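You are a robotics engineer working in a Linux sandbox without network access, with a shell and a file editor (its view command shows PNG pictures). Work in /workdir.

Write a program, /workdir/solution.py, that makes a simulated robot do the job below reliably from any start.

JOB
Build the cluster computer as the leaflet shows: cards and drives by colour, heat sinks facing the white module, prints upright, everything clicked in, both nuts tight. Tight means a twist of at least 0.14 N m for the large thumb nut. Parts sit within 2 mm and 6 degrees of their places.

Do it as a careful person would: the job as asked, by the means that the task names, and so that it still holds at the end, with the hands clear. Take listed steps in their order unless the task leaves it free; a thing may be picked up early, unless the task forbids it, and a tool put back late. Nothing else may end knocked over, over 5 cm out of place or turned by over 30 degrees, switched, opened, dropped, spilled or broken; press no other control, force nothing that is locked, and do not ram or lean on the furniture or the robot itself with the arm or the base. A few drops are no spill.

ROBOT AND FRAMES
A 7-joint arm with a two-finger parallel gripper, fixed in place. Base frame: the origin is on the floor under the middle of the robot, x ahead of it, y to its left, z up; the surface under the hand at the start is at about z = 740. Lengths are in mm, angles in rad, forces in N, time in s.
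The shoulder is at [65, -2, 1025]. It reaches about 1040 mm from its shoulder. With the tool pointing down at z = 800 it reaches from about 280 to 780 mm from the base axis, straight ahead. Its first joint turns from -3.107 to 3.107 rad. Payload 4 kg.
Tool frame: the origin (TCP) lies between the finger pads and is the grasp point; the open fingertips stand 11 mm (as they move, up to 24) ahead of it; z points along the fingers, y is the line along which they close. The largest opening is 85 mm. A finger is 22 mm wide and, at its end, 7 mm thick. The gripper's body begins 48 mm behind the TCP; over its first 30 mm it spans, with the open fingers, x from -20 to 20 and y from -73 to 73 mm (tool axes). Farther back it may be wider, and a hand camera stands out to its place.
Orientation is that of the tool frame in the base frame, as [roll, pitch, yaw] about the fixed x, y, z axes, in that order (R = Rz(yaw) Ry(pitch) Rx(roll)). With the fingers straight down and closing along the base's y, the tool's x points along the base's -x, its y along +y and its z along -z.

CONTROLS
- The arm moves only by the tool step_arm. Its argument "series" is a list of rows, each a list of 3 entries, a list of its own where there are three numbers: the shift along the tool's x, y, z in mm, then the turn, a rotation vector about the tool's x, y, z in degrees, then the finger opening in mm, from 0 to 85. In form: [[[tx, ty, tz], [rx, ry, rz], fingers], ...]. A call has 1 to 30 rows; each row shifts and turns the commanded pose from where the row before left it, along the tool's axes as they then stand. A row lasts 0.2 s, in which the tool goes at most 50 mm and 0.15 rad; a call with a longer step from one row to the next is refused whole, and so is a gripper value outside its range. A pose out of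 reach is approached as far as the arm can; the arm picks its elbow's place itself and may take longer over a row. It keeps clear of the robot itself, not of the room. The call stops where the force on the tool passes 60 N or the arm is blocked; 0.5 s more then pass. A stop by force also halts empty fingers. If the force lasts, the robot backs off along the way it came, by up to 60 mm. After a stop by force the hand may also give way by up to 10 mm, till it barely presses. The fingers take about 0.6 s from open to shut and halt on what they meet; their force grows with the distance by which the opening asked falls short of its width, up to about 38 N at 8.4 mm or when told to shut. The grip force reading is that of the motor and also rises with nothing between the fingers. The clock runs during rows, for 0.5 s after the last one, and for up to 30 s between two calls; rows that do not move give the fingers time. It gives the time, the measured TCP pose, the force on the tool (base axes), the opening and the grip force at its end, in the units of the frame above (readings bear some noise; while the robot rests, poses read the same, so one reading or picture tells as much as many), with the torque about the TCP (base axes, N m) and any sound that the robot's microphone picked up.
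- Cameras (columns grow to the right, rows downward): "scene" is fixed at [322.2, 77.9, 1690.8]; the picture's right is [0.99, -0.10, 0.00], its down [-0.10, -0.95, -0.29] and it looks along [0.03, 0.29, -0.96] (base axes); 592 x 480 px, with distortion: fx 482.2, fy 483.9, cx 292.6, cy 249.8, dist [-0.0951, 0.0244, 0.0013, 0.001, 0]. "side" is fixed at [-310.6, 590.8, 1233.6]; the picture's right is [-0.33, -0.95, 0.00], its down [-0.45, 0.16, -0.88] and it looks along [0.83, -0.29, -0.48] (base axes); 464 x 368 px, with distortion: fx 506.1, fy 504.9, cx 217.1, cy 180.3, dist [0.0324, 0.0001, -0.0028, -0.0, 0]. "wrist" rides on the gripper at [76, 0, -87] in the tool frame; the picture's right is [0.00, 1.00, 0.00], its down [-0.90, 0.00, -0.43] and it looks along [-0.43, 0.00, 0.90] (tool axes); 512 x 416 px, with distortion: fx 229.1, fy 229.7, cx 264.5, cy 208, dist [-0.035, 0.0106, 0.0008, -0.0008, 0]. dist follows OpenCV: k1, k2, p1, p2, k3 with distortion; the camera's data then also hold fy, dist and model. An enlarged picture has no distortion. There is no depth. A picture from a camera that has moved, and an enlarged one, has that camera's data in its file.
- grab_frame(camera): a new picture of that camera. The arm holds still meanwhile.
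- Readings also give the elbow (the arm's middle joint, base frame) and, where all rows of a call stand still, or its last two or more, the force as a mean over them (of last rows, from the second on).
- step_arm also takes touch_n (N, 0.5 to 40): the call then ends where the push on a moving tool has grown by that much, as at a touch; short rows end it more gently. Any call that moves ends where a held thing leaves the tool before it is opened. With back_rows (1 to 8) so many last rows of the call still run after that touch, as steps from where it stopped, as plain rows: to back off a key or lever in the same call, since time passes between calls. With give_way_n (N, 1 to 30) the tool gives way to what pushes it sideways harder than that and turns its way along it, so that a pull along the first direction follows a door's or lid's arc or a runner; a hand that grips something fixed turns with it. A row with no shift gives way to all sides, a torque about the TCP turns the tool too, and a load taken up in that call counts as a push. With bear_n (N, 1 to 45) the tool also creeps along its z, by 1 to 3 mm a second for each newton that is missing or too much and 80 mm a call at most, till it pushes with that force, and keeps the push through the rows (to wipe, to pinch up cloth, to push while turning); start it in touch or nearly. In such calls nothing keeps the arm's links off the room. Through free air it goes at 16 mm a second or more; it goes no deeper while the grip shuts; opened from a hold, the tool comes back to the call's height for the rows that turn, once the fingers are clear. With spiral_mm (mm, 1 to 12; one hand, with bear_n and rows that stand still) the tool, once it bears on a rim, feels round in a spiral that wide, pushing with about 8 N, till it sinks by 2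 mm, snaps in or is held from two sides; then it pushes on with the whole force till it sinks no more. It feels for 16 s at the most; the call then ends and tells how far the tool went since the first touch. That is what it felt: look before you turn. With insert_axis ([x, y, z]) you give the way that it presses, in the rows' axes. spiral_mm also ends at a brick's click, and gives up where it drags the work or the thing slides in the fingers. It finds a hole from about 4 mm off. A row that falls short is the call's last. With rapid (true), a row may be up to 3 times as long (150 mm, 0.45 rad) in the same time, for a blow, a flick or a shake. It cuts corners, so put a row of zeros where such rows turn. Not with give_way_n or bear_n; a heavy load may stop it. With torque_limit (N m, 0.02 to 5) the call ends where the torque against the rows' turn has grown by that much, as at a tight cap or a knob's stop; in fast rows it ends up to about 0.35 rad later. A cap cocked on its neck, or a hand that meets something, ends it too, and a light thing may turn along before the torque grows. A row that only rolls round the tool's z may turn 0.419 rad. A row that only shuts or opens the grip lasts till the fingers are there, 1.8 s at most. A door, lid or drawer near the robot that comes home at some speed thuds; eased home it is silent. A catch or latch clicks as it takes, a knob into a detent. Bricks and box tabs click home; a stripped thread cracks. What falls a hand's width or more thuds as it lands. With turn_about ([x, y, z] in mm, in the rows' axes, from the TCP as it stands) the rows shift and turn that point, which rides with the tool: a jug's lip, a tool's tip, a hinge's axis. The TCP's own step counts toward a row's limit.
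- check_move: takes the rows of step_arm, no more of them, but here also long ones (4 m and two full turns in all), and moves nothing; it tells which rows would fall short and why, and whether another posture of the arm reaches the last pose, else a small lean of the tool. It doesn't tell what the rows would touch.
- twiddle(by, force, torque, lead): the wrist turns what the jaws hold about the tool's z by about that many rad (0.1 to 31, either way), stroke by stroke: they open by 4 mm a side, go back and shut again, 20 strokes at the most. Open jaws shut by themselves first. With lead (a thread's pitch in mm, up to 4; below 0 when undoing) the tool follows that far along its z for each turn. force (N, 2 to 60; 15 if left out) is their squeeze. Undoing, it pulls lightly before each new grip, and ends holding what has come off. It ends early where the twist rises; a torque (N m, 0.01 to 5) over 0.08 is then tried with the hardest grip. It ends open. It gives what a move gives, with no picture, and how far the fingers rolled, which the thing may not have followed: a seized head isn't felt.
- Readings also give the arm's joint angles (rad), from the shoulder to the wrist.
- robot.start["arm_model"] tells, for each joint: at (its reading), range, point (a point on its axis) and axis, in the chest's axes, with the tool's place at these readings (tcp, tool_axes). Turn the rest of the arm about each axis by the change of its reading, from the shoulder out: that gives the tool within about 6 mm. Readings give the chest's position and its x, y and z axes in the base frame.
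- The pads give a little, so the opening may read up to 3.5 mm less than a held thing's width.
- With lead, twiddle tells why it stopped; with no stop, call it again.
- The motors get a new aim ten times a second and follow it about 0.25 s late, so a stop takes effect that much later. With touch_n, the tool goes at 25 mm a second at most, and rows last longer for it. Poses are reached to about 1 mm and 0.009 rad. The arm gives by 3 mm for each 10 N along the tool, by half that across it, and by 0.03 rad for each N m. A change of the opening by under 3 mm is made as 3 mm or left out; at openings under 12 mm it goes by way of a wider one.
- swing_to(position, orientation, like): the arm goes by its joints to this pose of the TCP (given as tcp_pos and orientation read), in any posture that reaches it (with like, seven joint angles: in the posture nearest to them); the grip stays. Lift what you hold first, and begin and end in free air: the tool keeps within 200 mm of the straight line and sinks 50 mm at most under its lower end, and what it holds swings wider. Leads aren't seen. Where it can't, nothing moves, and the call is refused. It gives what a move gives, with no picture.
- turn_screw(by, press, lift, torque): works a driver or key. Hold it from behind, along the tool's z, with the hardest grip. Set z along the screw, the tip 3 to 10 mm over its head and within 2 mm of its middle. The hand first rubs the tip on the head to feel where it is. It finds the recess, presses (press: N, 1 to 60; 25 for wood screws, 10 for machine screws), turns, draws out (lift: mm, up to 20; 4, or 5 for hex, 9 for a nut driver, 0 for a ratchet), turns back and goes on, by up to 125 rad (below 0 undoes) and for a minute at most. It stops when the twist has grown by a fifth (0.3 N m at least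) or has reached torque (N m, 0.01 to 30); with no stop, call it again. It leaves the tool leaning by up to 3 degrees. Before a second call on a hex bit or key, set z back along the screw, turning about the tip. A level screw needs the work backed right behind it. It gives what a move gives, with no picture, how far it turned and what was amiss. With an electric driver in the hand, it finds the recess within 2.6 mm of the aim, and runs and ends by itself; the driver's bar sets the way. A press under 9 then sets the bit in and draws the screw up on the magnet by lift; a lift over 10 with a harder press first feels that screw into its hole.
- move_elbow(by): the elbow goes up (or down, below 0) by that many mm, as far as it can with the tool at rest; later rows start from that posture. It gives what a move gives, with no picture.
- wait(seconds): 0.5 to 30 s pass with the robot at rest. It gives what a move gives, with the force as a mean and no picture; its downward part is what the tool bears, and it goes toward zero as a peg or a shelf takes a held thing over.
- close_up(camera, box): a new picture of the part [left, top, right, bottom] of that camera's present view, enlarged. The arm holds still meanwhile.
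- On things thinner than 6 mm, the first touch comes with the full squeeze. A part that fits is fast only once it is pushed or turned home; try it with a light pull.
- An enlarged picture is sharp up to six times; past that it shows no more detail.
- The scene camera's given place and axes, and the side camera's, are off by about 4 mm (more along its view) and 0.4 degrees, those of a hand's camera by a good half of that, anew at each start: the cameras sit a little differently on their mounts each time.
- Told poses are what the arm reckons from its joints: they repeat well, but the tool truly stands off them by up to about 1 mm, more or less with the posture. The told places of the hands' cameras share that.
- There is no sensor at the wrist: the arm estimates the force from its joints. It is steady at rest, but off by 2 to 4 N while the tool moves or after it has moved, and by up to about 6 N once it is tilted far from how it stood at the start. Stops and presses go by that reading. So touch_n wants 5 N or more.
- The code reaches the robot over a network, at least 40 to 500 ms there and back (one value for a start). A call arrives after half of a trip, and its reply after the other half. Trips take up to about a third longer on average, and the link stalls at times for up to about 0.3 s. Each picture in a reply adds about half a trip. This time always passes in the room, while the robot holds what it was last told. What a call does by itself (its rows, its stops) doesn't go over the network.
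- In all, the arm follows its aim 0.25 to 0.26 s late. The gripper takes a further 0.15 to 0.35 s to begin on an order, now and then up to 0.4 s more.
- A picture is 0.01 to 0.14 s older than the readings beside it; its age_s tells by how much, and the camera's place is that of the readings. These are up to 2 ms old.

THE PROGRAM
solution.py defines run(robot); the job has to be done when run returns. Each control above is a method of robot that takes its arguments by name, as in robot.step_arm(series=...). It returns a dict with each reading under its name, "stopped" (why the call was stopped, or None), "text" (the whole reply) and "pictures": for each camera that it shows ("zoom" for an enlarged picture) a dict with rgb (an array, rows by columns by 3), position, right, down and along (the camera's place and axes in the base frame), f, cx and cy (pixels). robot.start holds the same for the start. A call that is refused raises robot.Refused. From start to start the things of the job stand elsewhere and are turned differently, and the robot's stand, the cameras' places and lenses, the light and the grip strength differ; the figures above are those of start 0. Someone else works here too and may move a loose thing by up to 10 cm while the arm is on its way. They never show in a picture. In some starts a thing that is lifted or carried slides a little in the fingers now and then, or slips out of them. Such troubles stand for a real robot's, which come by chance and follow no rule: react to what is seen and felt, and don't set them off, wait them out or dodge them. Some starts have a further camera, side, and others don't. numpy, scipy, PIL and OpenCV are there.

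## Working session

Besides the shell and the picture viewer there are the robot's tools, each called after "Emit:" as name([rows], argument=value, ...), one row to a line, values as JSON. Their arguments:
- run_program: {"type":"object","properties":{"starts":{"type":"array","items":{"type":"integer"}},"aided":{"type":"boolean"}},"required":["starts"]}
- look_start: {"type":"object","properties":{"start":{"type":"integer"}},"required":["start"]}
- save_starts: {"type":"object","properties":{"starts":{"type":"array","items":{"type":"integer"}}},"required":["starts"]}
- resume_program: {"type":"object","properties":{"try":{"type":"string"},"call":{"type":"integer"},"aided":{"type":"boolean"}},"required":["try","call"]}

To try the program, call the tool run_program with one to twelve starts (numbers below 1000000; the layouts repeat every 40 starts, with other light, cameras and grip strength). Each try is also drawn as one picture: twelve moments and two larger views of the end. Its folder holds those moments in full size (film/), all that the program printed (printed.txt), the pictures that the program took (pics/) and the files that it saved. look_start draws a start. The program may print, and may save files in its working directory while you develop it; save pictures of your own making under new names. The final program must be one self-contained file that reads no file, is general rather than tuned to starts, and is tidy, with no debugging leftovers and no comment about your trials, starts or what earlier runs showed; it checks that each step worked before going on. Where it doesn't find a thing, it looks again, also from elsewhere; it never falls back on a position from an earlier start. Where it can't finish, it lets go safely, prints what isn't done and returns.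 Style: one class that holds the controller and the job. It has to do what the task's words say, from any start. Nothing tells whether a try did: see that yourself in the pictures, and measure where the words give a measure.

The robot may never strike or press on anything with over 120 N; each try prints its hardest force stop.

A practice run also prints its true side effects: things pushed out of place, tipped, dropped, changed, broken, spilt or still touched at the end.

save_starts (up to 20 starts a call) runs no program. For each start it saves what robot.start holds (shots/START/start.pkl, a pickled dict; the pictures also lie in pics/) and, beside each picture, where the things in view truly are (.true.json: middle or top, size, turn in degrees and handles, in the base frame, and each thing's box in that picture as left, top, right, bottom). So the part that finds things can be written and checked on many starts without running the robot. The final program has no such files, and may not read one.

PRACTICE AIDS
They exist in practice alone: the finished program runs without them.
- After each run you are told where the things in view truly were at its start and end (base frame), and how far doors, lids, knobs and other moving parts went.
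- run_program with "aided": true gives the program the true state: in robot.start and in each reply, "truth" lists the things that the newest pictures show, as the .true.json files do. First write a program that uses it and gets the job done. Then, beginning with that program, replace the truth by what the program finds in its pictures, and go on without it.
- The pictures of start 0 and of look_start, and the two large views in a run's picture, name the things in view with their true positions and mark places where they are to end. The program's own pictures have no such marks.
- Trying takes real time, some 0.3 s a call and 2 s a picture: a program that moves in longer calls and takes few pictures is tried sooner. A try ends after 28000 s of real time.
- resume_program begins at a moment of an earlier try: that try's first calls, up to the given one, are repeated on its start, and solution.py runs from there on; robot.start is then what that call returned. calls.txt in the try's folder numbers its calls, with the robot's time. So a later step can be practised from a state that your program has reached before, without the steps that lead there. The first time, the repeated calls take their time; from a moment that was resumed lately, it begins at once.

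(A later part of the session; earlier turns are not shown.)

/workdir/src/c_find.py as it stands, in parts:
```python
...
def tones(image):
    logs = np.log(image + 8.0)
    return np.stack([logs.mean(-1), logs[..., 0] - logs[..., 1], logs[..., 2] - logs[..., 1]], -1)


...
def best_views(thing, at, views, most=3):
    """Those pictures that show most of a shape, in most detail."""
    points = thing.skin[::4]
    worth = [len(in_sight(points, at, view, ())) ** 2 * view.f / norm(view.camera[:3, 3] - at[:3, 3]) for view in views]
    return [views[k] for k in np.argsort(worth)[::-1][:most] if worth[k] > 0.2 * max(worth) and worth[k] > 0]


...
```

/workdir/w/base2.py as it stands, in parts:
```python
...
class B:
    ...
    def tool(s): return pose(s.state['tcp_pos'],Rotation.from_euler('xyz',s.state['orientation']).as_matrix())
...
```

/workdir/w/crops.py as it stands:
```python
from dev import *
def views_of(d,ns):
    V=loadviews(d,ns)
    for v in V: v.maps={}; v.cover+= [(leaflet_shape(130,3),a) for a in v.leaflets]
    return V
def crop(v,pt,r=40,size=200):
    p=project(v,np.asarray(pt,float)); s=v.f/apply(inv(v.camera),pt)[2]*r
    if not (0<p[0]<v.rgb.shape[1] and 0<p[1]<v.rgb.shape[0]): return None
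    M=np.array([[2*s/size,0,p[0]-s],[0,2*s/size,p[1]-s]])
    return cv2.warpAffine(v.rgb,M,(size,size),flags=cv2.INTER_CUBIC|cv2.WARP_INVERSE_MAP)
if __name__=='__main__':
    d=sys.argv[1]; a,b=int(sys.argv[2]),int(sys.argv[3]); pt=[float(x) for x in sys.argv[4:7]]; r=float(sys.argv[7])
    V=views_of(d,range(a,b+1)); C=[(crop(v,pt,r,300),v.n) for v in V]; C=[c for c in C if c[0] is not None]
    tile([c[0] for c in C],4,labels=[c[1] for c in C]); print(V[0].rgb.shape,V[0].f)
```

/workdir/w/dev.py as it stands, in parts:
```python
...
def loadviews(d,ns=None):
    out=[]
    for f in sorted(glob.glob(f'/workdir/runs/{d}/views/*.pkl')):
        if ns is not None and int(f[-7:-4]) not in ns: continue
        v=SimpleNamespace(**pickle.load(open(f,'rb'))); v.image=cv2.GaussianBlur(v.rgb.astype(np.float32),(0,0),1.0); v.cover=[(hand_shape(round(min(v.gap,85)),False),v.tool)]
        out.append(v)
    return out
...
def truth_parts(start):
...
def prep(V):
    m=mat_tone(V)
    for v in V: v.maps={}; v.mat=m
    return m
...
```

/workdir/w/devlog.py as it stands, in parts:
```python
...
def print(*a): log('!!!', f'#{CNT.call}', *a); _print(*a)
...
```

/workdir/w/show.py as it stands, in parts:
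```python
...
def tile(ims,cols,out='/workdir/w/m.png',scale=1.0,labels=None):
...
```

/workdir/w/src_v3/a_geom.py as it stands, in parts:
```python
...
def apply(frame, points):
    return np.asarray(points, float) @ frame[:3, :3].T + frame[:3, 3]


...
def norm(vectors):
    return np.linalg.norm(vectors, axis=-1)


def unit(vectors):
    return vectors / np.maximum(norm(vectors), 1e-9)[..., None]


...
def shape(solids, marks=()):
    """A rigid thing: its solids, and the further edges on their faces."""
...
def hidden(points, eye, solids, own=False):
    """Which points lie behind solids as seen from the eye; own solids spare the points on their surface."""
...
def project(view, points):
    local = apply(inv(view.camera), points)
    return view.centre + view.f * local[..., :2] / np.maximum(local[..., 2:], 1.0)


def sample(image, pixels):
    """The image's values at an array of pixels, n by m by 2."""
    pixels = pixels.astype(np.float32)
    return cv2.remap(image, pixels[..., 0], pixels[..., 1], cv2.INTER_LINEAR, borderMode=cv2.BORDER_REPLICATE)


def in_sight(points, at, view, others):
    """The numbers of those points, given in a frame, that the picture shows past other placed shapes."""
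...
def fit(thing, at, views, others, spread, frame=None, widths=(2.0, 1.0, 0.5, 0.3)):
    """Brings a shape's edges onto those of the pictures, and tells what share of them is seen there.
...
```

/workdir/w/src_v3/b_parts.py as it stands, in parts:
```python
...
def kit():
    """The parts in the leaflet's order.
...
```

```bash
cd /workdir/w; python - <<'E'
from crops import *
ims=[];lab=[]
for d in ('021_start169','021_start182','021_start199','021_start188'):
    s=int(d.split('start')[1]); ch,T=truth_parts(s); V=loadviews(d,range(7,15))
    pt=np.mean([apply(p.at,(0,0,45)) for p in T if p.kind=='card' and p.at is not None],0)
    C=[(crop(v,pt,80,300),v.n) for v in V]; C=[c for c in C if c[0] is not None]
    C=sorted(C,key=lambda c:(c[0]==0).mean())[:4]
    while len(C)<4: C.append((np.zeros((300,300,3),np.uint8),0))
    ims+=[c[0] for c in C]; lab+=[f'{s} {c[1]}' for c in C]
tile(ims,4,labels=lab)
E
```

```text
(no output)
```

View /workdir/w/m.png

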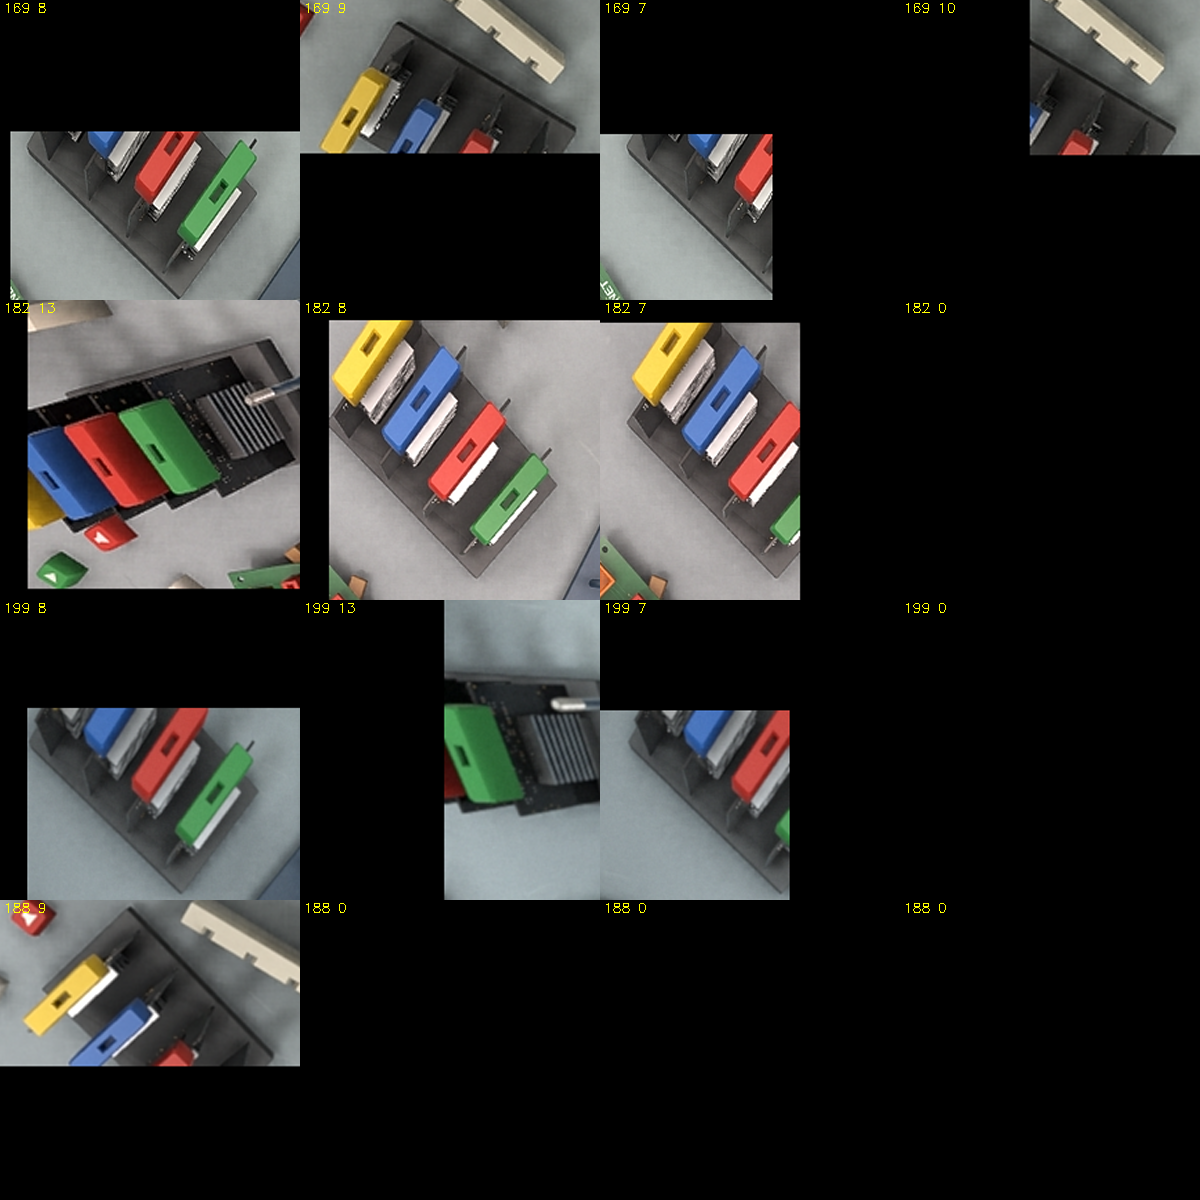

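```bash
cd /workdir/w; cat > t7.py <<'E'
from crops import *
P=np.array([(x,y,47.3) for x in (7.5,8.5) for y in range(-14,15,4)])
def lev(part,at,v,others,pts):
    keep=in_sight(pts,at,v,others); eye=apply(inv(at),v.camera[:3,3])
    keep=keep[~hidden(pts[keep],eye,part.shape.solids,own=True)]
    keep=keep[hidden(pts[keep]+80*unit(pts[keep]-eye),eye,part.shape.solids[1:3])]
    if len(keep)<4: return None
    return np.median((tones(sample(v.image,project(v,apply(at,pts[keep]))[None]))-v.mat)[0,:,0])
for d in sorted(glob.glob('/workdir/runs/021_*'))+sorted(glob.glob('/workdir/runs/011_*')):
    d=d.split('/')[-1]; s=int(d.split('start')[1]); ch,T=truth_parts(s); V=loadviews(d,range(7,15)); prep(V)
    C=[p for p in T if p.kind=='card' and p.at is not None]
    if len(C)<3: continue
    b=[p for p in T if p.name=='blue card'][0]; b.at=(C[0].at+C[1].at)/2; C.append(b); F=[];B=[]
    for p in C:
        o=[(q.shape,q.at) for q in C if q is not p]; bv=best_views(p.shape,p.at,V)
        if not bv: continue
        at=fit(p.shape,p.at,bv,o,(3,3,1,.004,.004,.05)).at
        for v in V:
            a=lev(p,at,v,o,P); c=lev(p,at,v,o,P*(-1,-1,1))
            if a is not None: F.append(a)
            if c is not None: B.append(c)
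    print(d,'front',np.sort(F).round(1),'back',np.sort(B).round(1))
K=kit()
for v in loadviews('023_start210',range(184,276)):
    for k,(n,at,done) in enumerate(v.parts):
        if n.endswith('card') and at is not None and not done and norm((at-v.tool)[:2,3])<5 or n==v.held:
            at=v.tool@v.in_hand if v.held else at
            print(v.n,n,bool(v.held),lev(K[k],at,v,[],P),lev(K[k],at,v,[],P*(-1,-1,1)))
E
python t7.py
```

```text
021_start163 front [-1.   0.   0.1] back []
021_start168 front [-1. -0.  0.] back []
021_start169 front [-0.9] back []
021_start171 front [-1.   0.   0.1] back []
021_start174 front [-1.  -0.7 -0.1 -0.   0.   0.1] back []
021_start181 front [-0.9 -0.7 -0.5] back []
021_start182 front [-0.9  0.2  0.2] back []
021_start188 front [-0.8  0.   0. ] back []
021_start189 front [-1.  -0.3 -0.1] back []
021_start192 front [-1. -0.  0.] back []
021_start196 front [-0.9 -0.2 -0.  -0.   0.1] back []
021_start199 front [-1.  -0.1 -0.1] back []
011_start0 front [-0.8  0. ] back []
011_start14 front [-1.  -0.9 -0.6 -0.1  0.1  0.3  0.3] back []
011_start15 front [-1.  -0.9 -0.8 -0.2  0. ] back []
011_start2 front [-1.2 -1.  -0.6 -0.4 -0.4 -0.3 -0.3 -0.1  0.1] back [-1.6 -1.4 -1.1 -1.1]
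011_start5 front [-0.8  0.   0.2  0.2] back []
011_start9 front [-0.9 -0.8 -0.4 -0.   0.1  0.1] back []
186 red card False -1.3271446 None
189 red card False -1.4946232 None
193 red card True -1.2088144 None
196 red card True -1.1994532 None
198 red card True -1.2137208 None
200 red card True -1.1300668 None
202 red card True -1.2243133 None
204 red card True -1.2103671 None
208 red card True -1.150963 None
211 red card False -1.0985707 None
213 yellow card False -1.2776012 None
216 yellow card False -1.6158055 None
220 yellow card True -1.1653247 None
223 yellow card True -1.2319217 None
225 yellow card True -1.0803237 None
229 yellow card True -1.0309886 None
232 yellow card False -1.020777 None
234 green card False -1.1865605 None
237 green card False -1.3163192 None
241 green card True -1.1636041 None
244 green card True -1.0624497 None
246 green card True -1.0111027 None
250 green card True -0.97773504 None
253 green card False -1.0682194 None
255 blue card False -1.0228035 None
258 blue card False -1.2967672 None
262 blue card True -1.1245091 None
265 blue card True -1.0206355 None
267 blue card True -1.0918069 None
269 blue card True -1.0750651 None
273 blue card True -1.0571015 None
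```

```bash
cd /workdir/w; python - <<'E'
from crops import *
K=kit(); ims=[]; lab=[]
def face(v,at,x):
    ys=np.arange(-36,36,0.25); zs=np.arange(78,0,-0.25)
    G=np.stack([np.full((len(zs),len(ys)),float(x))]+list(np.meshgrid(ys,zs)),-1)
    return np.clip(sample(v.rgb,project(v,apply(at,G))).astype(float)*2,0,255).astype(np.uint8)
for v in loadviews('023_start210',[186,189,193,196,220,241,262,265]):
    for k,(n,at,done) in enumerate(v.parts):
        if n.endswith('card') and at is not None and not done and norm((at-v.tool)[:2,3])<5 or n==v.held:
            at=v.tool@v.in_hand if v.held else at
            ims.append(face(v,at,10)); lab.append(v.n)
for v in loadviews('011_start2',range(7,15)):
    ch,T=truth_parts(2)
    for p in T:
        if p.name=='yellow card' and apply(inv(p.at),v.camera[:3,3])[0]<-30 and len(in_sight(p.shape.corners,p.at,v,()))>20: ims.append(face(v,p.at,-1)); lab.append(f'back {v.n}')
tile(ims,4,labels=lab)
E
```

```text
(no output)
```

View /workdir/w/m.png

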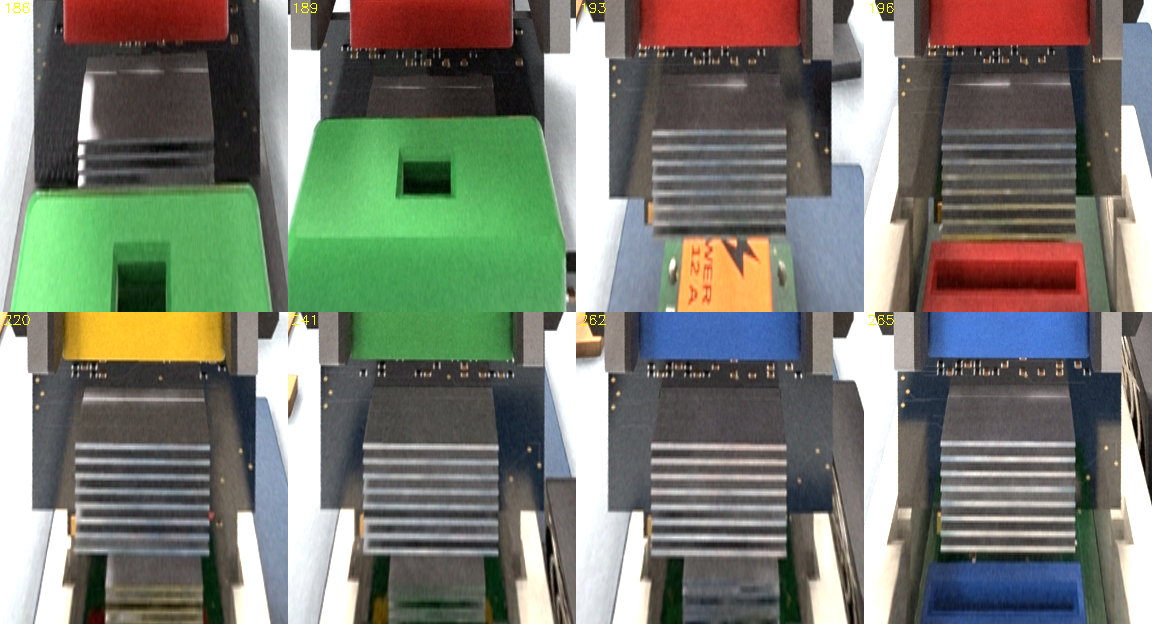

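```bash
cd /workdir/w; python - <<'E'
from crops import *
V=views_of('023_start210',range(12,30))
tile([v.rgb for v in V],4,scale=0.8,labels=[v.n for v in V])
E
```

```text
(no output)
```

View /workdir/w/m.png

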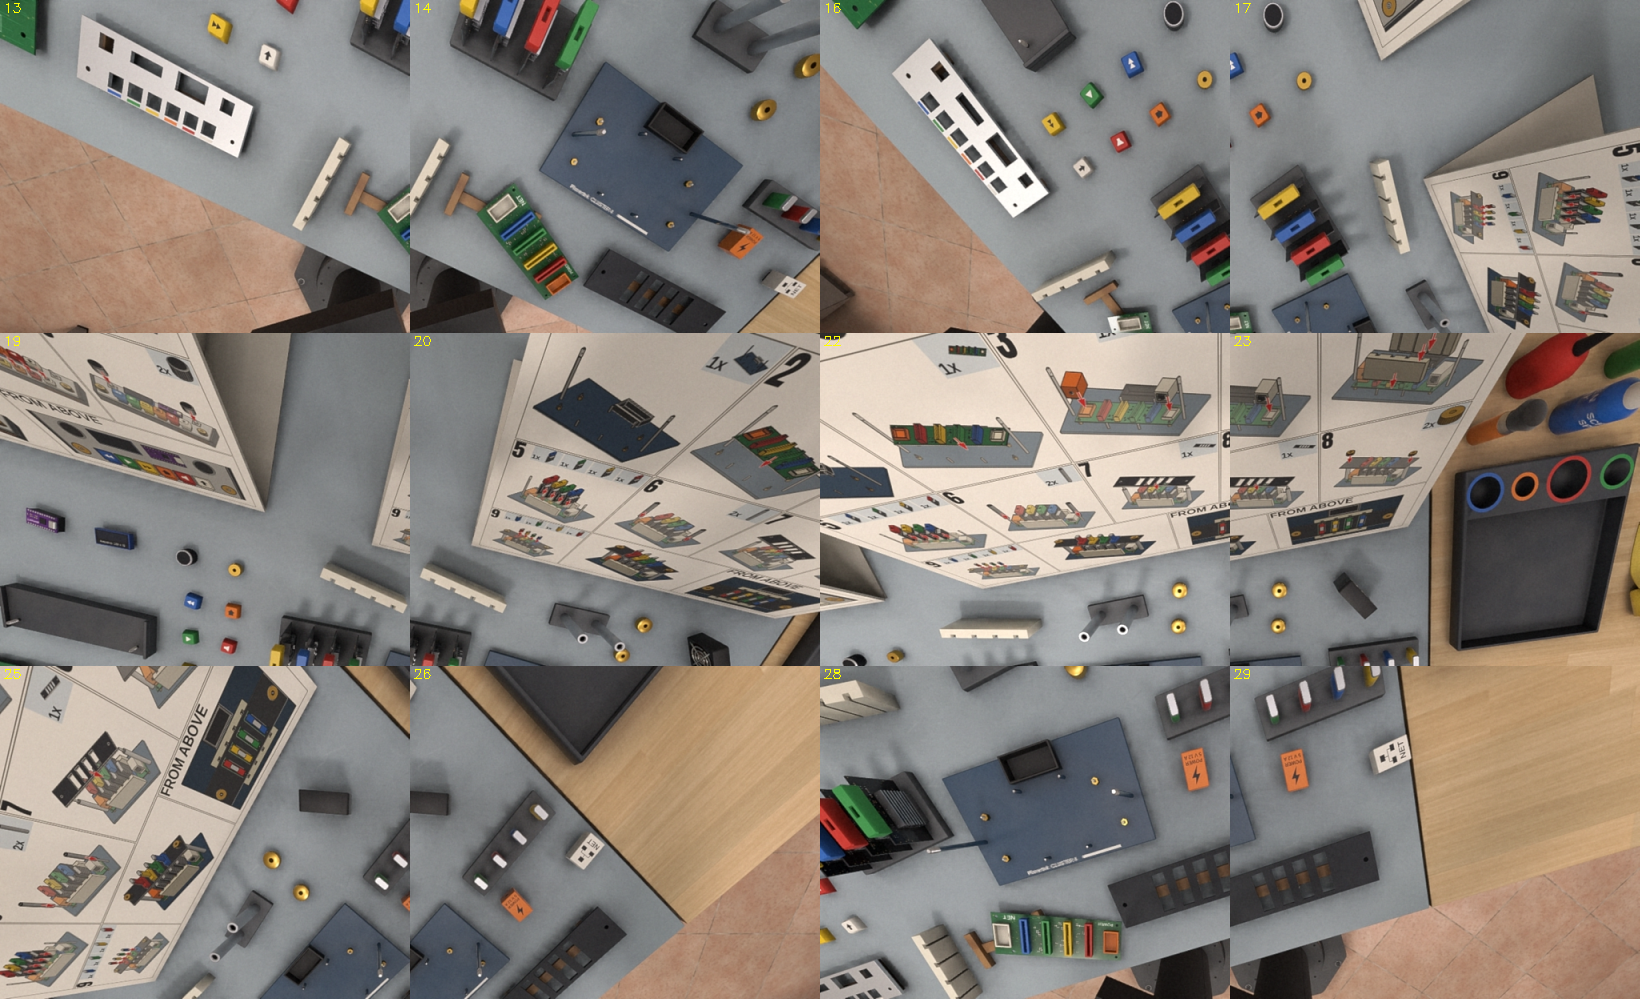

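```bash
cd /workdir/runs/023_start210; awk '/===== 15 red drive/,/===== 17/' log.txt | grep -vE "search (.*card|guide|pillar|plate|nut)" | cut -c1-210 | head -120
```

```text
===== 15 red drive
survey
  #438 move [ 178.   291.1 1052.8   67.9    0. ] miss [ 0.02  1.06 -0.25 -0.09  0.   -0.18]  F [0.4, 1.1, 1.4] gap 27.5 t=1004.3 
  #441 move [ 198.9  470.8 1052.8  109.     0. ] miss [-0.03  1.    0.56  0.21 -0.29  0.  ]  F [-0.8, -1.2, 1.4] gap 27.5 t=1007.8 
  #444 move [ 311.6  587.  1052.5   66.8    1. ] miss [ 0.01  0.73 -1.46 -0.32 -0.08 -0.18]  F [-0.9, -1.8, 1.1] gap 27.5 t=1011.3 
  #447 move [ 543.6  465.3 1049.5   43.9    6. ] miss [-2.11  0.67 -1.22  0.05  0.07  0.41]  F [1.0, -0.6, -0.3] gap 27.5 t=1014.7 
  #450 move [ 534.3  326.7 1052.9   -0.7    0. ] miss [ 0.56  0.08 -1.12 -0.21  0.29 -0.01]  F [1.4, 1.8, 0.4] gap 27.5 t=1018.5 
  #453 move [ 437.5  187.2 1052.9   26.4    0. ] miss [-0.77 -0.63  0.08 -0.09  0.23 -0.04]  F [-0.6, -1.7, 1.3] gap 27.5 t=1021.5 
    search red drive 0.26 (0.71/0.22) [539. 238. 136.]
    search yellow drive 0.61 (0.65/0.56) [584. 192. 140.]
    search green drive 0.33 (0.60/0.33) [517. 260. 143.]
    search blue drive 0.17 (0.56/0.18) [562. 215. 143.]
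  leaflets [array([552.7, 453.8, 739.8, -42.5,  60. ]), array([164.2, 843.4, 740.1, -44.8,  60. ])] unknown ['red drive', 'green drive', 'blue drive']
  #456 move [512.3 250.3 962.8 -25.1   0. ] miss [ 0.78  0.13 -0.02  0.02  0.11  0.07]  F [1.5, -0.1, 0.9] gap 27.5 t=1031.2 
  #459 move [532.7 209.3 962.8  78.    0. ] miss [ 0.82 -0.44  0.09 -0.09  0.17  0.07]  F [-0.2, 0.3, -0.4] gap 27.5 t=1036.0 
    search red drive 0.01 (0.63/0.01) [540. 238. 136.]
survey
  #462 move [ 197.7  230.2 1052.9   59.1    0. ] miss [-0.68  0.39 -0.71  0.03 -0.23 -0.35]  F [1.2, 0.3, -1.0] gap 27.5 t=1040.5 
  #465 move [ 159.1  401.6 1052.8  111.7    0. ] miss [-0.06  0.42  1.19 -0.02 -0.06  0.24]  F [1.1, -1.0, -0.4] gap 27.5 t=1044.0 
  #468 move [ 225.9  557.8 1052.9   73.4    0. ] miss [-0.06 -0.04  0.19 -0.32 -0.4  -0.13]  F [-0.6, -1.3, -0.8] gap 27.5 t=1047.2 
  #471 move [ 479.8  522.8 1049.5   51.2    6. ] miss [-0.49  0.49 -1.03 -0.2   0.07 -0.04]  F [-0.3, -1.0, -0.1] gap 27.5 t=1050.7 
  #474 move [ 526.8  387.6 1053.     4.5    0. ] miss [-0.48  0.16 -0.42  0.03  0.    0.19]  F [-0.4, 0.4, 1.6] gap 27.5 t=1054.5 
  #477 move [ 481.5  223.4 1053.    27.9    0. ] miss [-0.65 -0.67 -0.61 -0.21  0.29 -0.03]  F [-0.7, 0.1, 1.1] gap 27.5 t=1057.5 
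    search red drive 0.65 (0.76/0.51) [538. 237. 139.]
    search yellow drive 0.61 (0.68/0.54) [584. 191. 139.]
    search green drive 0.29 (0.72/0.24) [516. 261. 136.]
    search blue drive 0.59 (0.63/0.55) [561. 214. 139.]
  leaflets [array([552.7, 453.8, 739.8, -42.5,  60. ]), array([164.2, 843.4, 740.1, -44.8,  60. ])] unknown ['green drive']
    plan 17 [ 0.    0.   44.13] cost 0.00 gap 27.0 [  0.46 534.43 788.9    0.     0.    -1.18] 0.1s
  #480 move [538.4 237.1 843.9 -41.1   0.1] miss [ 0.84  0.09  0.3   0.   -0.06 -0.09]  F [0.4, 0.2, 0.2] gap 27.5 t=1066.5 
    confirm pic481 step [ 0.29  1.2  -0.    0.01  0.   -3.71] sup 0.80 match 0.62 n 63 at [539.2 237.7 744.8 -44.8   0.1]
  #482 move [539.4 237.8 818.9 -44.8   0.1] miss [ 0.35 -0.91 -0.02  0.18  0.05 -0.19]  F [0.5, -1.0, -0.1] gap 27.5 t=1068.0 
  #483 move [539.3 237.8 788.9 -44.6   0.1] miss [ 0.06  0.31  0.48 -0.13  0.    0.46] {'touch_n': 8.0} F [0.1, 0.2, -0.2] gap 27.5 t=1070.0 
    confirm pic484 step [-0.08 -0.07  0.08  0.   -0.01 -0.34] sup 0.79 match 0.73 n 62 at [539.1 237.8 744.8 -45.1   0.1]
  #485 move [538.9 237.6 788.4 -45.    0.1] miss [ 0.24 -0.43 -0.45  0.11  0.06  0.03]  F [0.4, 0.4, -0.2] gap 16.7 t=1072.0 
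  #486 move [539.4 237.7 808.8 -45.    0.1] miss [-0.49  0.5   0.4  -0.   -0.   -0.  ]  F [-0.6, 0.0, -1.1] gap 16.7 t=1074.0 
  #487 move [343.6 365.3 903.5 -47.6   0. ] miss [-0.34  0.83  0.22 -0.09  0.13 -0.29]  F [0.0, -0.9, -0.3] gap 16.7 t=1077.1 
    feel pic488 sup 0.69 wide 0.66 n 30 in hand [-0.16 -0.25  0.64  0.05 -0.18 -0.01] 
    fit[sight] pic488 step [-0.03 -1.96  0.    0.03  0.05  0.18] sup 0.67 n 329 at [368.6 335.3 740.  -47.4   0.1]
    sight miss [-0.04  1.05 30.5  -0.25 -0.28  0.07]
  #489 move [342.3 364.2 890.5 -47.4   0.2] miss [ 0.01  0.57 -0.1   0.12 -0.06 -0.05]  F [0.5, -0.1, 0.5] gap 16.7 t=1079.1 
  #490 move [342.2 364.1 883.5 -47.3   0.4] miss [ 0.29 -0.17  0.3   0.   -0.    0.  ] {'touch_n': 8.0} F [-0.4, 0.0, 0.8] gap 16.7 t=1080.1 
    feel pic491 sup 0.71 wide 0.69 n 30 in hand [-0.05 -0.23  0.75  0.04 -0.16 -0.01] 
    fit[sight] pic491 step [ 0.31 -1.04  0.02  0.01  0.04 -0.01] sup 0.68 n 156 at [368.7 335.  740.  -47.5   0. ]
    sight miss [-0.02 -0.08 10.99  0.13  0.13  0.15]
  #492 says stopped in row 4: touch
  #492 move [342.4 363.7 863.4 -47.3   0.4] miss [ -0.76  -1.24 -14.49   0.02   0.04   0.  ] {'touch_n': 8.0} F [-2.4, -0.1, 0.9] gap 16.7 t=1082.7 STOP
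    feel pic493 sup 0.73 wide 0.72 n 30 in hand [ 0.05 -0.23  0.81  0.04 -0.24 -0.01] 
    fit[sight] pic493 step [ 0.1  -0.65  0.01  0.01  0.03 -0.05] sup 0.68 n 146 at [368.5 335.  740.  -47.5   0. ]
    sight miss [-0.65  0.85  5.4   0.07  0.08  0.2 ]
  #494 says heard: snap | stopped in row 7: touch
  #494 move [342.6 364.8 863.8 -47.3   0.4] miss [-0.4   0.31 -8.25  0.09  0.07  0.01] {'touch_n': 13} F [-1.0, 0.2, 0.8] gap 16.7 t=1085.8 STOP
    feel pic495 sup 0.72 wide 0.72 n 23 in hand [ 0.19 -0.25  0.85  0.05 -0.02 -0.01] 
    fit[sight] pic495 step [-0.13 -0.61  0.02  0.    0.03 -0.02] sup 0.70 n 138 at [368.2 334.9 740.  -47.5   0. ]
    sight miss [-1.23  0.49 -0.15  0.04  0.25  0.2 ]
  #496 move [341.8 364.7 872.2 -47.3   0.3] miss [ 0.1  -0.33  0.17  0.    0.01  0.02]  F [-0.4, 0.5, -0.1] gap 22.9 t=1087.9 
  #497 move [342.1 364.8 917.  -47.3   0.3] miss [ 1.07  0.24  0.09  0.11 -0.    0.  ]  F [0.0, -0.8, 0.4] gap 22.9 t=1089.4 
    fit[height_in_seat] pic498 step [ 0.07  0.03 -0.28 -0.    0.18 -0.02] sup 0.79 n 54 at [341.5 364.9 828.6 -47.3   0.5]
    height in seat -0.4 clicked True
== saved 16 at call 498 t=1089.4 real 1697 cpu 79 joints [0.452, 0.595, -0.707, 1.644, 0.428, 1.059, -2.112]
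===== 16 yellow drive
    plan 17 [ 0.    0.   44.13] cost 0.00 gap 27.0 [  0.35 557.98 788.87   0.     0.    -1.07] 0.1s
  #499 move [584.  191.4 843.9 -41.4   0. ] miss [ 0.48  0.27 -0.53  0.04  0.16 -0.11]  F [-0.7, 1.1, 0.7] gap 26.8 t=1093.1 
    confirm pic500 step [-0.13  1.09  0.    0.   -0.   -3.01] sup 0.80 match 0.64 n 63 at [584.6 192.3 744.7 -44.4   0. ]
  #501 move [584.6 192.3 818.9 -44.4   0. ] miss [-0.15 -0.52 -1.23 -0.09  0.16  0.09]  F [-1.4, 0.6, -0.7] gap 26.8 t=1094.8 
  #502 move [584.6 192.3 788.9 -44.5   0.1] miss [-0.51  0.4   0.97  0.   -0.11 -0.11] {'touch_n': 8.0} F [0.8, 1.0, 0.8] gap 26.8 t=1097.0 
    confirm pic503 step [-0.44 -0.38  0.1   0.   -0.01 -0.5 ] sup 0.80 match 0.73 n 63 at [584.  192.4 744.8 -44.9   0. ]
  #504 move [583.8 192.3 788.1 -44.5   0.2] miss [ 0.16 -0.39 -0.31  0.07  0.01  0.07]  F [0.8, 1.0, 0.7] gap 17.3 t=1098.9 
  #505 move [584.1 192.5 808.4 -44.5   0.1] miss [ 0.14 -0.28 -0.1   0.    0.11 -0.11]  F [-0.7, -1.5, 0.1] gap 17.3 t=1100.1 
  #506 move [359.6 344.8 927.3 -47.5   0. ] miss [-0.19 -0.13 -0.24  0.09 -0.25 -0.13]  F [0.5, -1.0, 2.9] gap 17.3 t=1103.2 
    feel pic507 sup 0.69 wide 0.70 n 29 in hand [-0.19 -0.17  0.97  0.03 -0.29 -0.  ] 
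    fit[sight] pic507 step [-0.95  0.36 -0.04  0.07 -0.01  0.17] sup 0.63 n 446 at [368.2 336.1 740.  -47.3   0.1]
    sight miss [ 0.91 -0.01 55.4  -0.06 -0.09 -0.08]
  #508 move [359.3 345.8 902.5 -47.3   0.3] miss [ 0.69 -0.57 -0.27 -0.01  0.17  0.04]  F [0.8, -0.3, -0.4] gap 16.7 t=1105.9 
  #509 move [359.2 345.9 883.1 -47.4   0.1] miss [-0.2   0.4  -0.07  0.   -0.11  0.  ] {'touch_n': 8.0} F [1.1, -1.1, -0.2] gap 16.7 t=1107.5 
    feel pic510 sup 0.67 wide 0.69 n 28 in hand [-0.2  -0.19  0.96  0.04 -0.19 -0.  ] 
    fit[sight] pic510 step [ 0.38 -0.2   0.02  0.04  0.02  0.  ] sup 0.71 n 202 at [368.5 335.2 740.  -47.4   0. ]
    sight miss [-1.29 -0.3  11.33 -0.05 -0.01  0.02]
  #511 move [359.7 345.  883.2 -47.4   0.2] miss [ 0.68 -0.71  0.4   0.07  0.08 -0.02] {'touch_n': 8.0} F [1.9, -1.5, 0.5] gap 16.7 t=1109.4 
    feel pic512 sup 0.68 wide 0.69 n 29 in hand [-0.2  -0.23  0.95  0.04 -0.14 -0.01] 
    fit[sight] pic512 step [ 0.14 -0.08  0.01  0.03  0.02  0.  ] sup 0.70 n 182 at [368.4 335.3 740.  -47.4   0. ]
    sight miss [ 0.39  0.41 10.44 -0.07  0.04 -0.03]
  #513 says stopped in row 4: touch
  #513 move [360.3 345.1 862.6 -47.4   0.2] miss [ -1.07   0.34 -15.25   0.08   0.09  -0.06] {'touch_n': 8.0} F [-1.3, -1.4, 1.6] gap 16.7 t=1111.6 STOP
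    feel pic514 sup 0.70 wide 0.70 n 28 in hand [-0.17 -0.25  0.97  0.05 -0.12 -0.  ] 
    fit[sight] pic514 step [ 0.17 -0.06  0.    0.03  0.03 -0.01] sup 0.69 n 168 at [368.5 335.3 740.  -47.4   0. ]
    sight miss [-0.82  0.08  5.86 -0.1   0.04  0.01]
  #515 says heard: snap | stopped in row 6: touch
  #515 move [359.3 345.7 864.1 -47.4   0.2] miss [ 0.79  0.61 -8.08 -0.07  0.07 -0.03] {'touch_n': 13} F [-0.6, -0.5, -5.0] gap 16.7 t=1114.5 STOP
    feel pic516 sup 0.71 wide 0.73 n 28 in hand [-0.14 -0.2   1.01  0.04 -0.33 -0.01] 
    fit[sight] pic516 step [ 0.11 -0.04  0.02  0.02  0.02  0.01] sup 0.67 n 148 at [368.5 335.2 740.  -47.4   0. ]
    sight miss [-0.13 -0.22  0.18 -0.13 -0.15 -0.02]
  #517 move [359.5 345.1 872.3 -47.4   0.2] miss [-0.15 -0.89 -0.37  0.27  0.08 -0.04]  F [0.2, 0.0, 1.1] gap 22.9 t=1117.3 
  #518 move [359.9 345.7 917.7 -47.4   0.2] miss [ 1.02  0.5  -1.6   0.   -0.   -0.  ]  F [0.9, 1.0, 0.0] gap 22.9 t=1118.9 
    fit[height_in_seat] pic519 step [-0.06  0.51  0.25 -0.26 -0.07  0.05] sup 0.80 n 61 at [359.8 345.1 829.5 -47.4   0.4]
    height in seat 0.5 clicked True
== saved 17 at call 519 t=1118.9 real 1771 cpu 81 joints [0.398, 0.581, -0.7, 1.653, 0.415, 1.058, -2.051]
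===== 17 green drive
```

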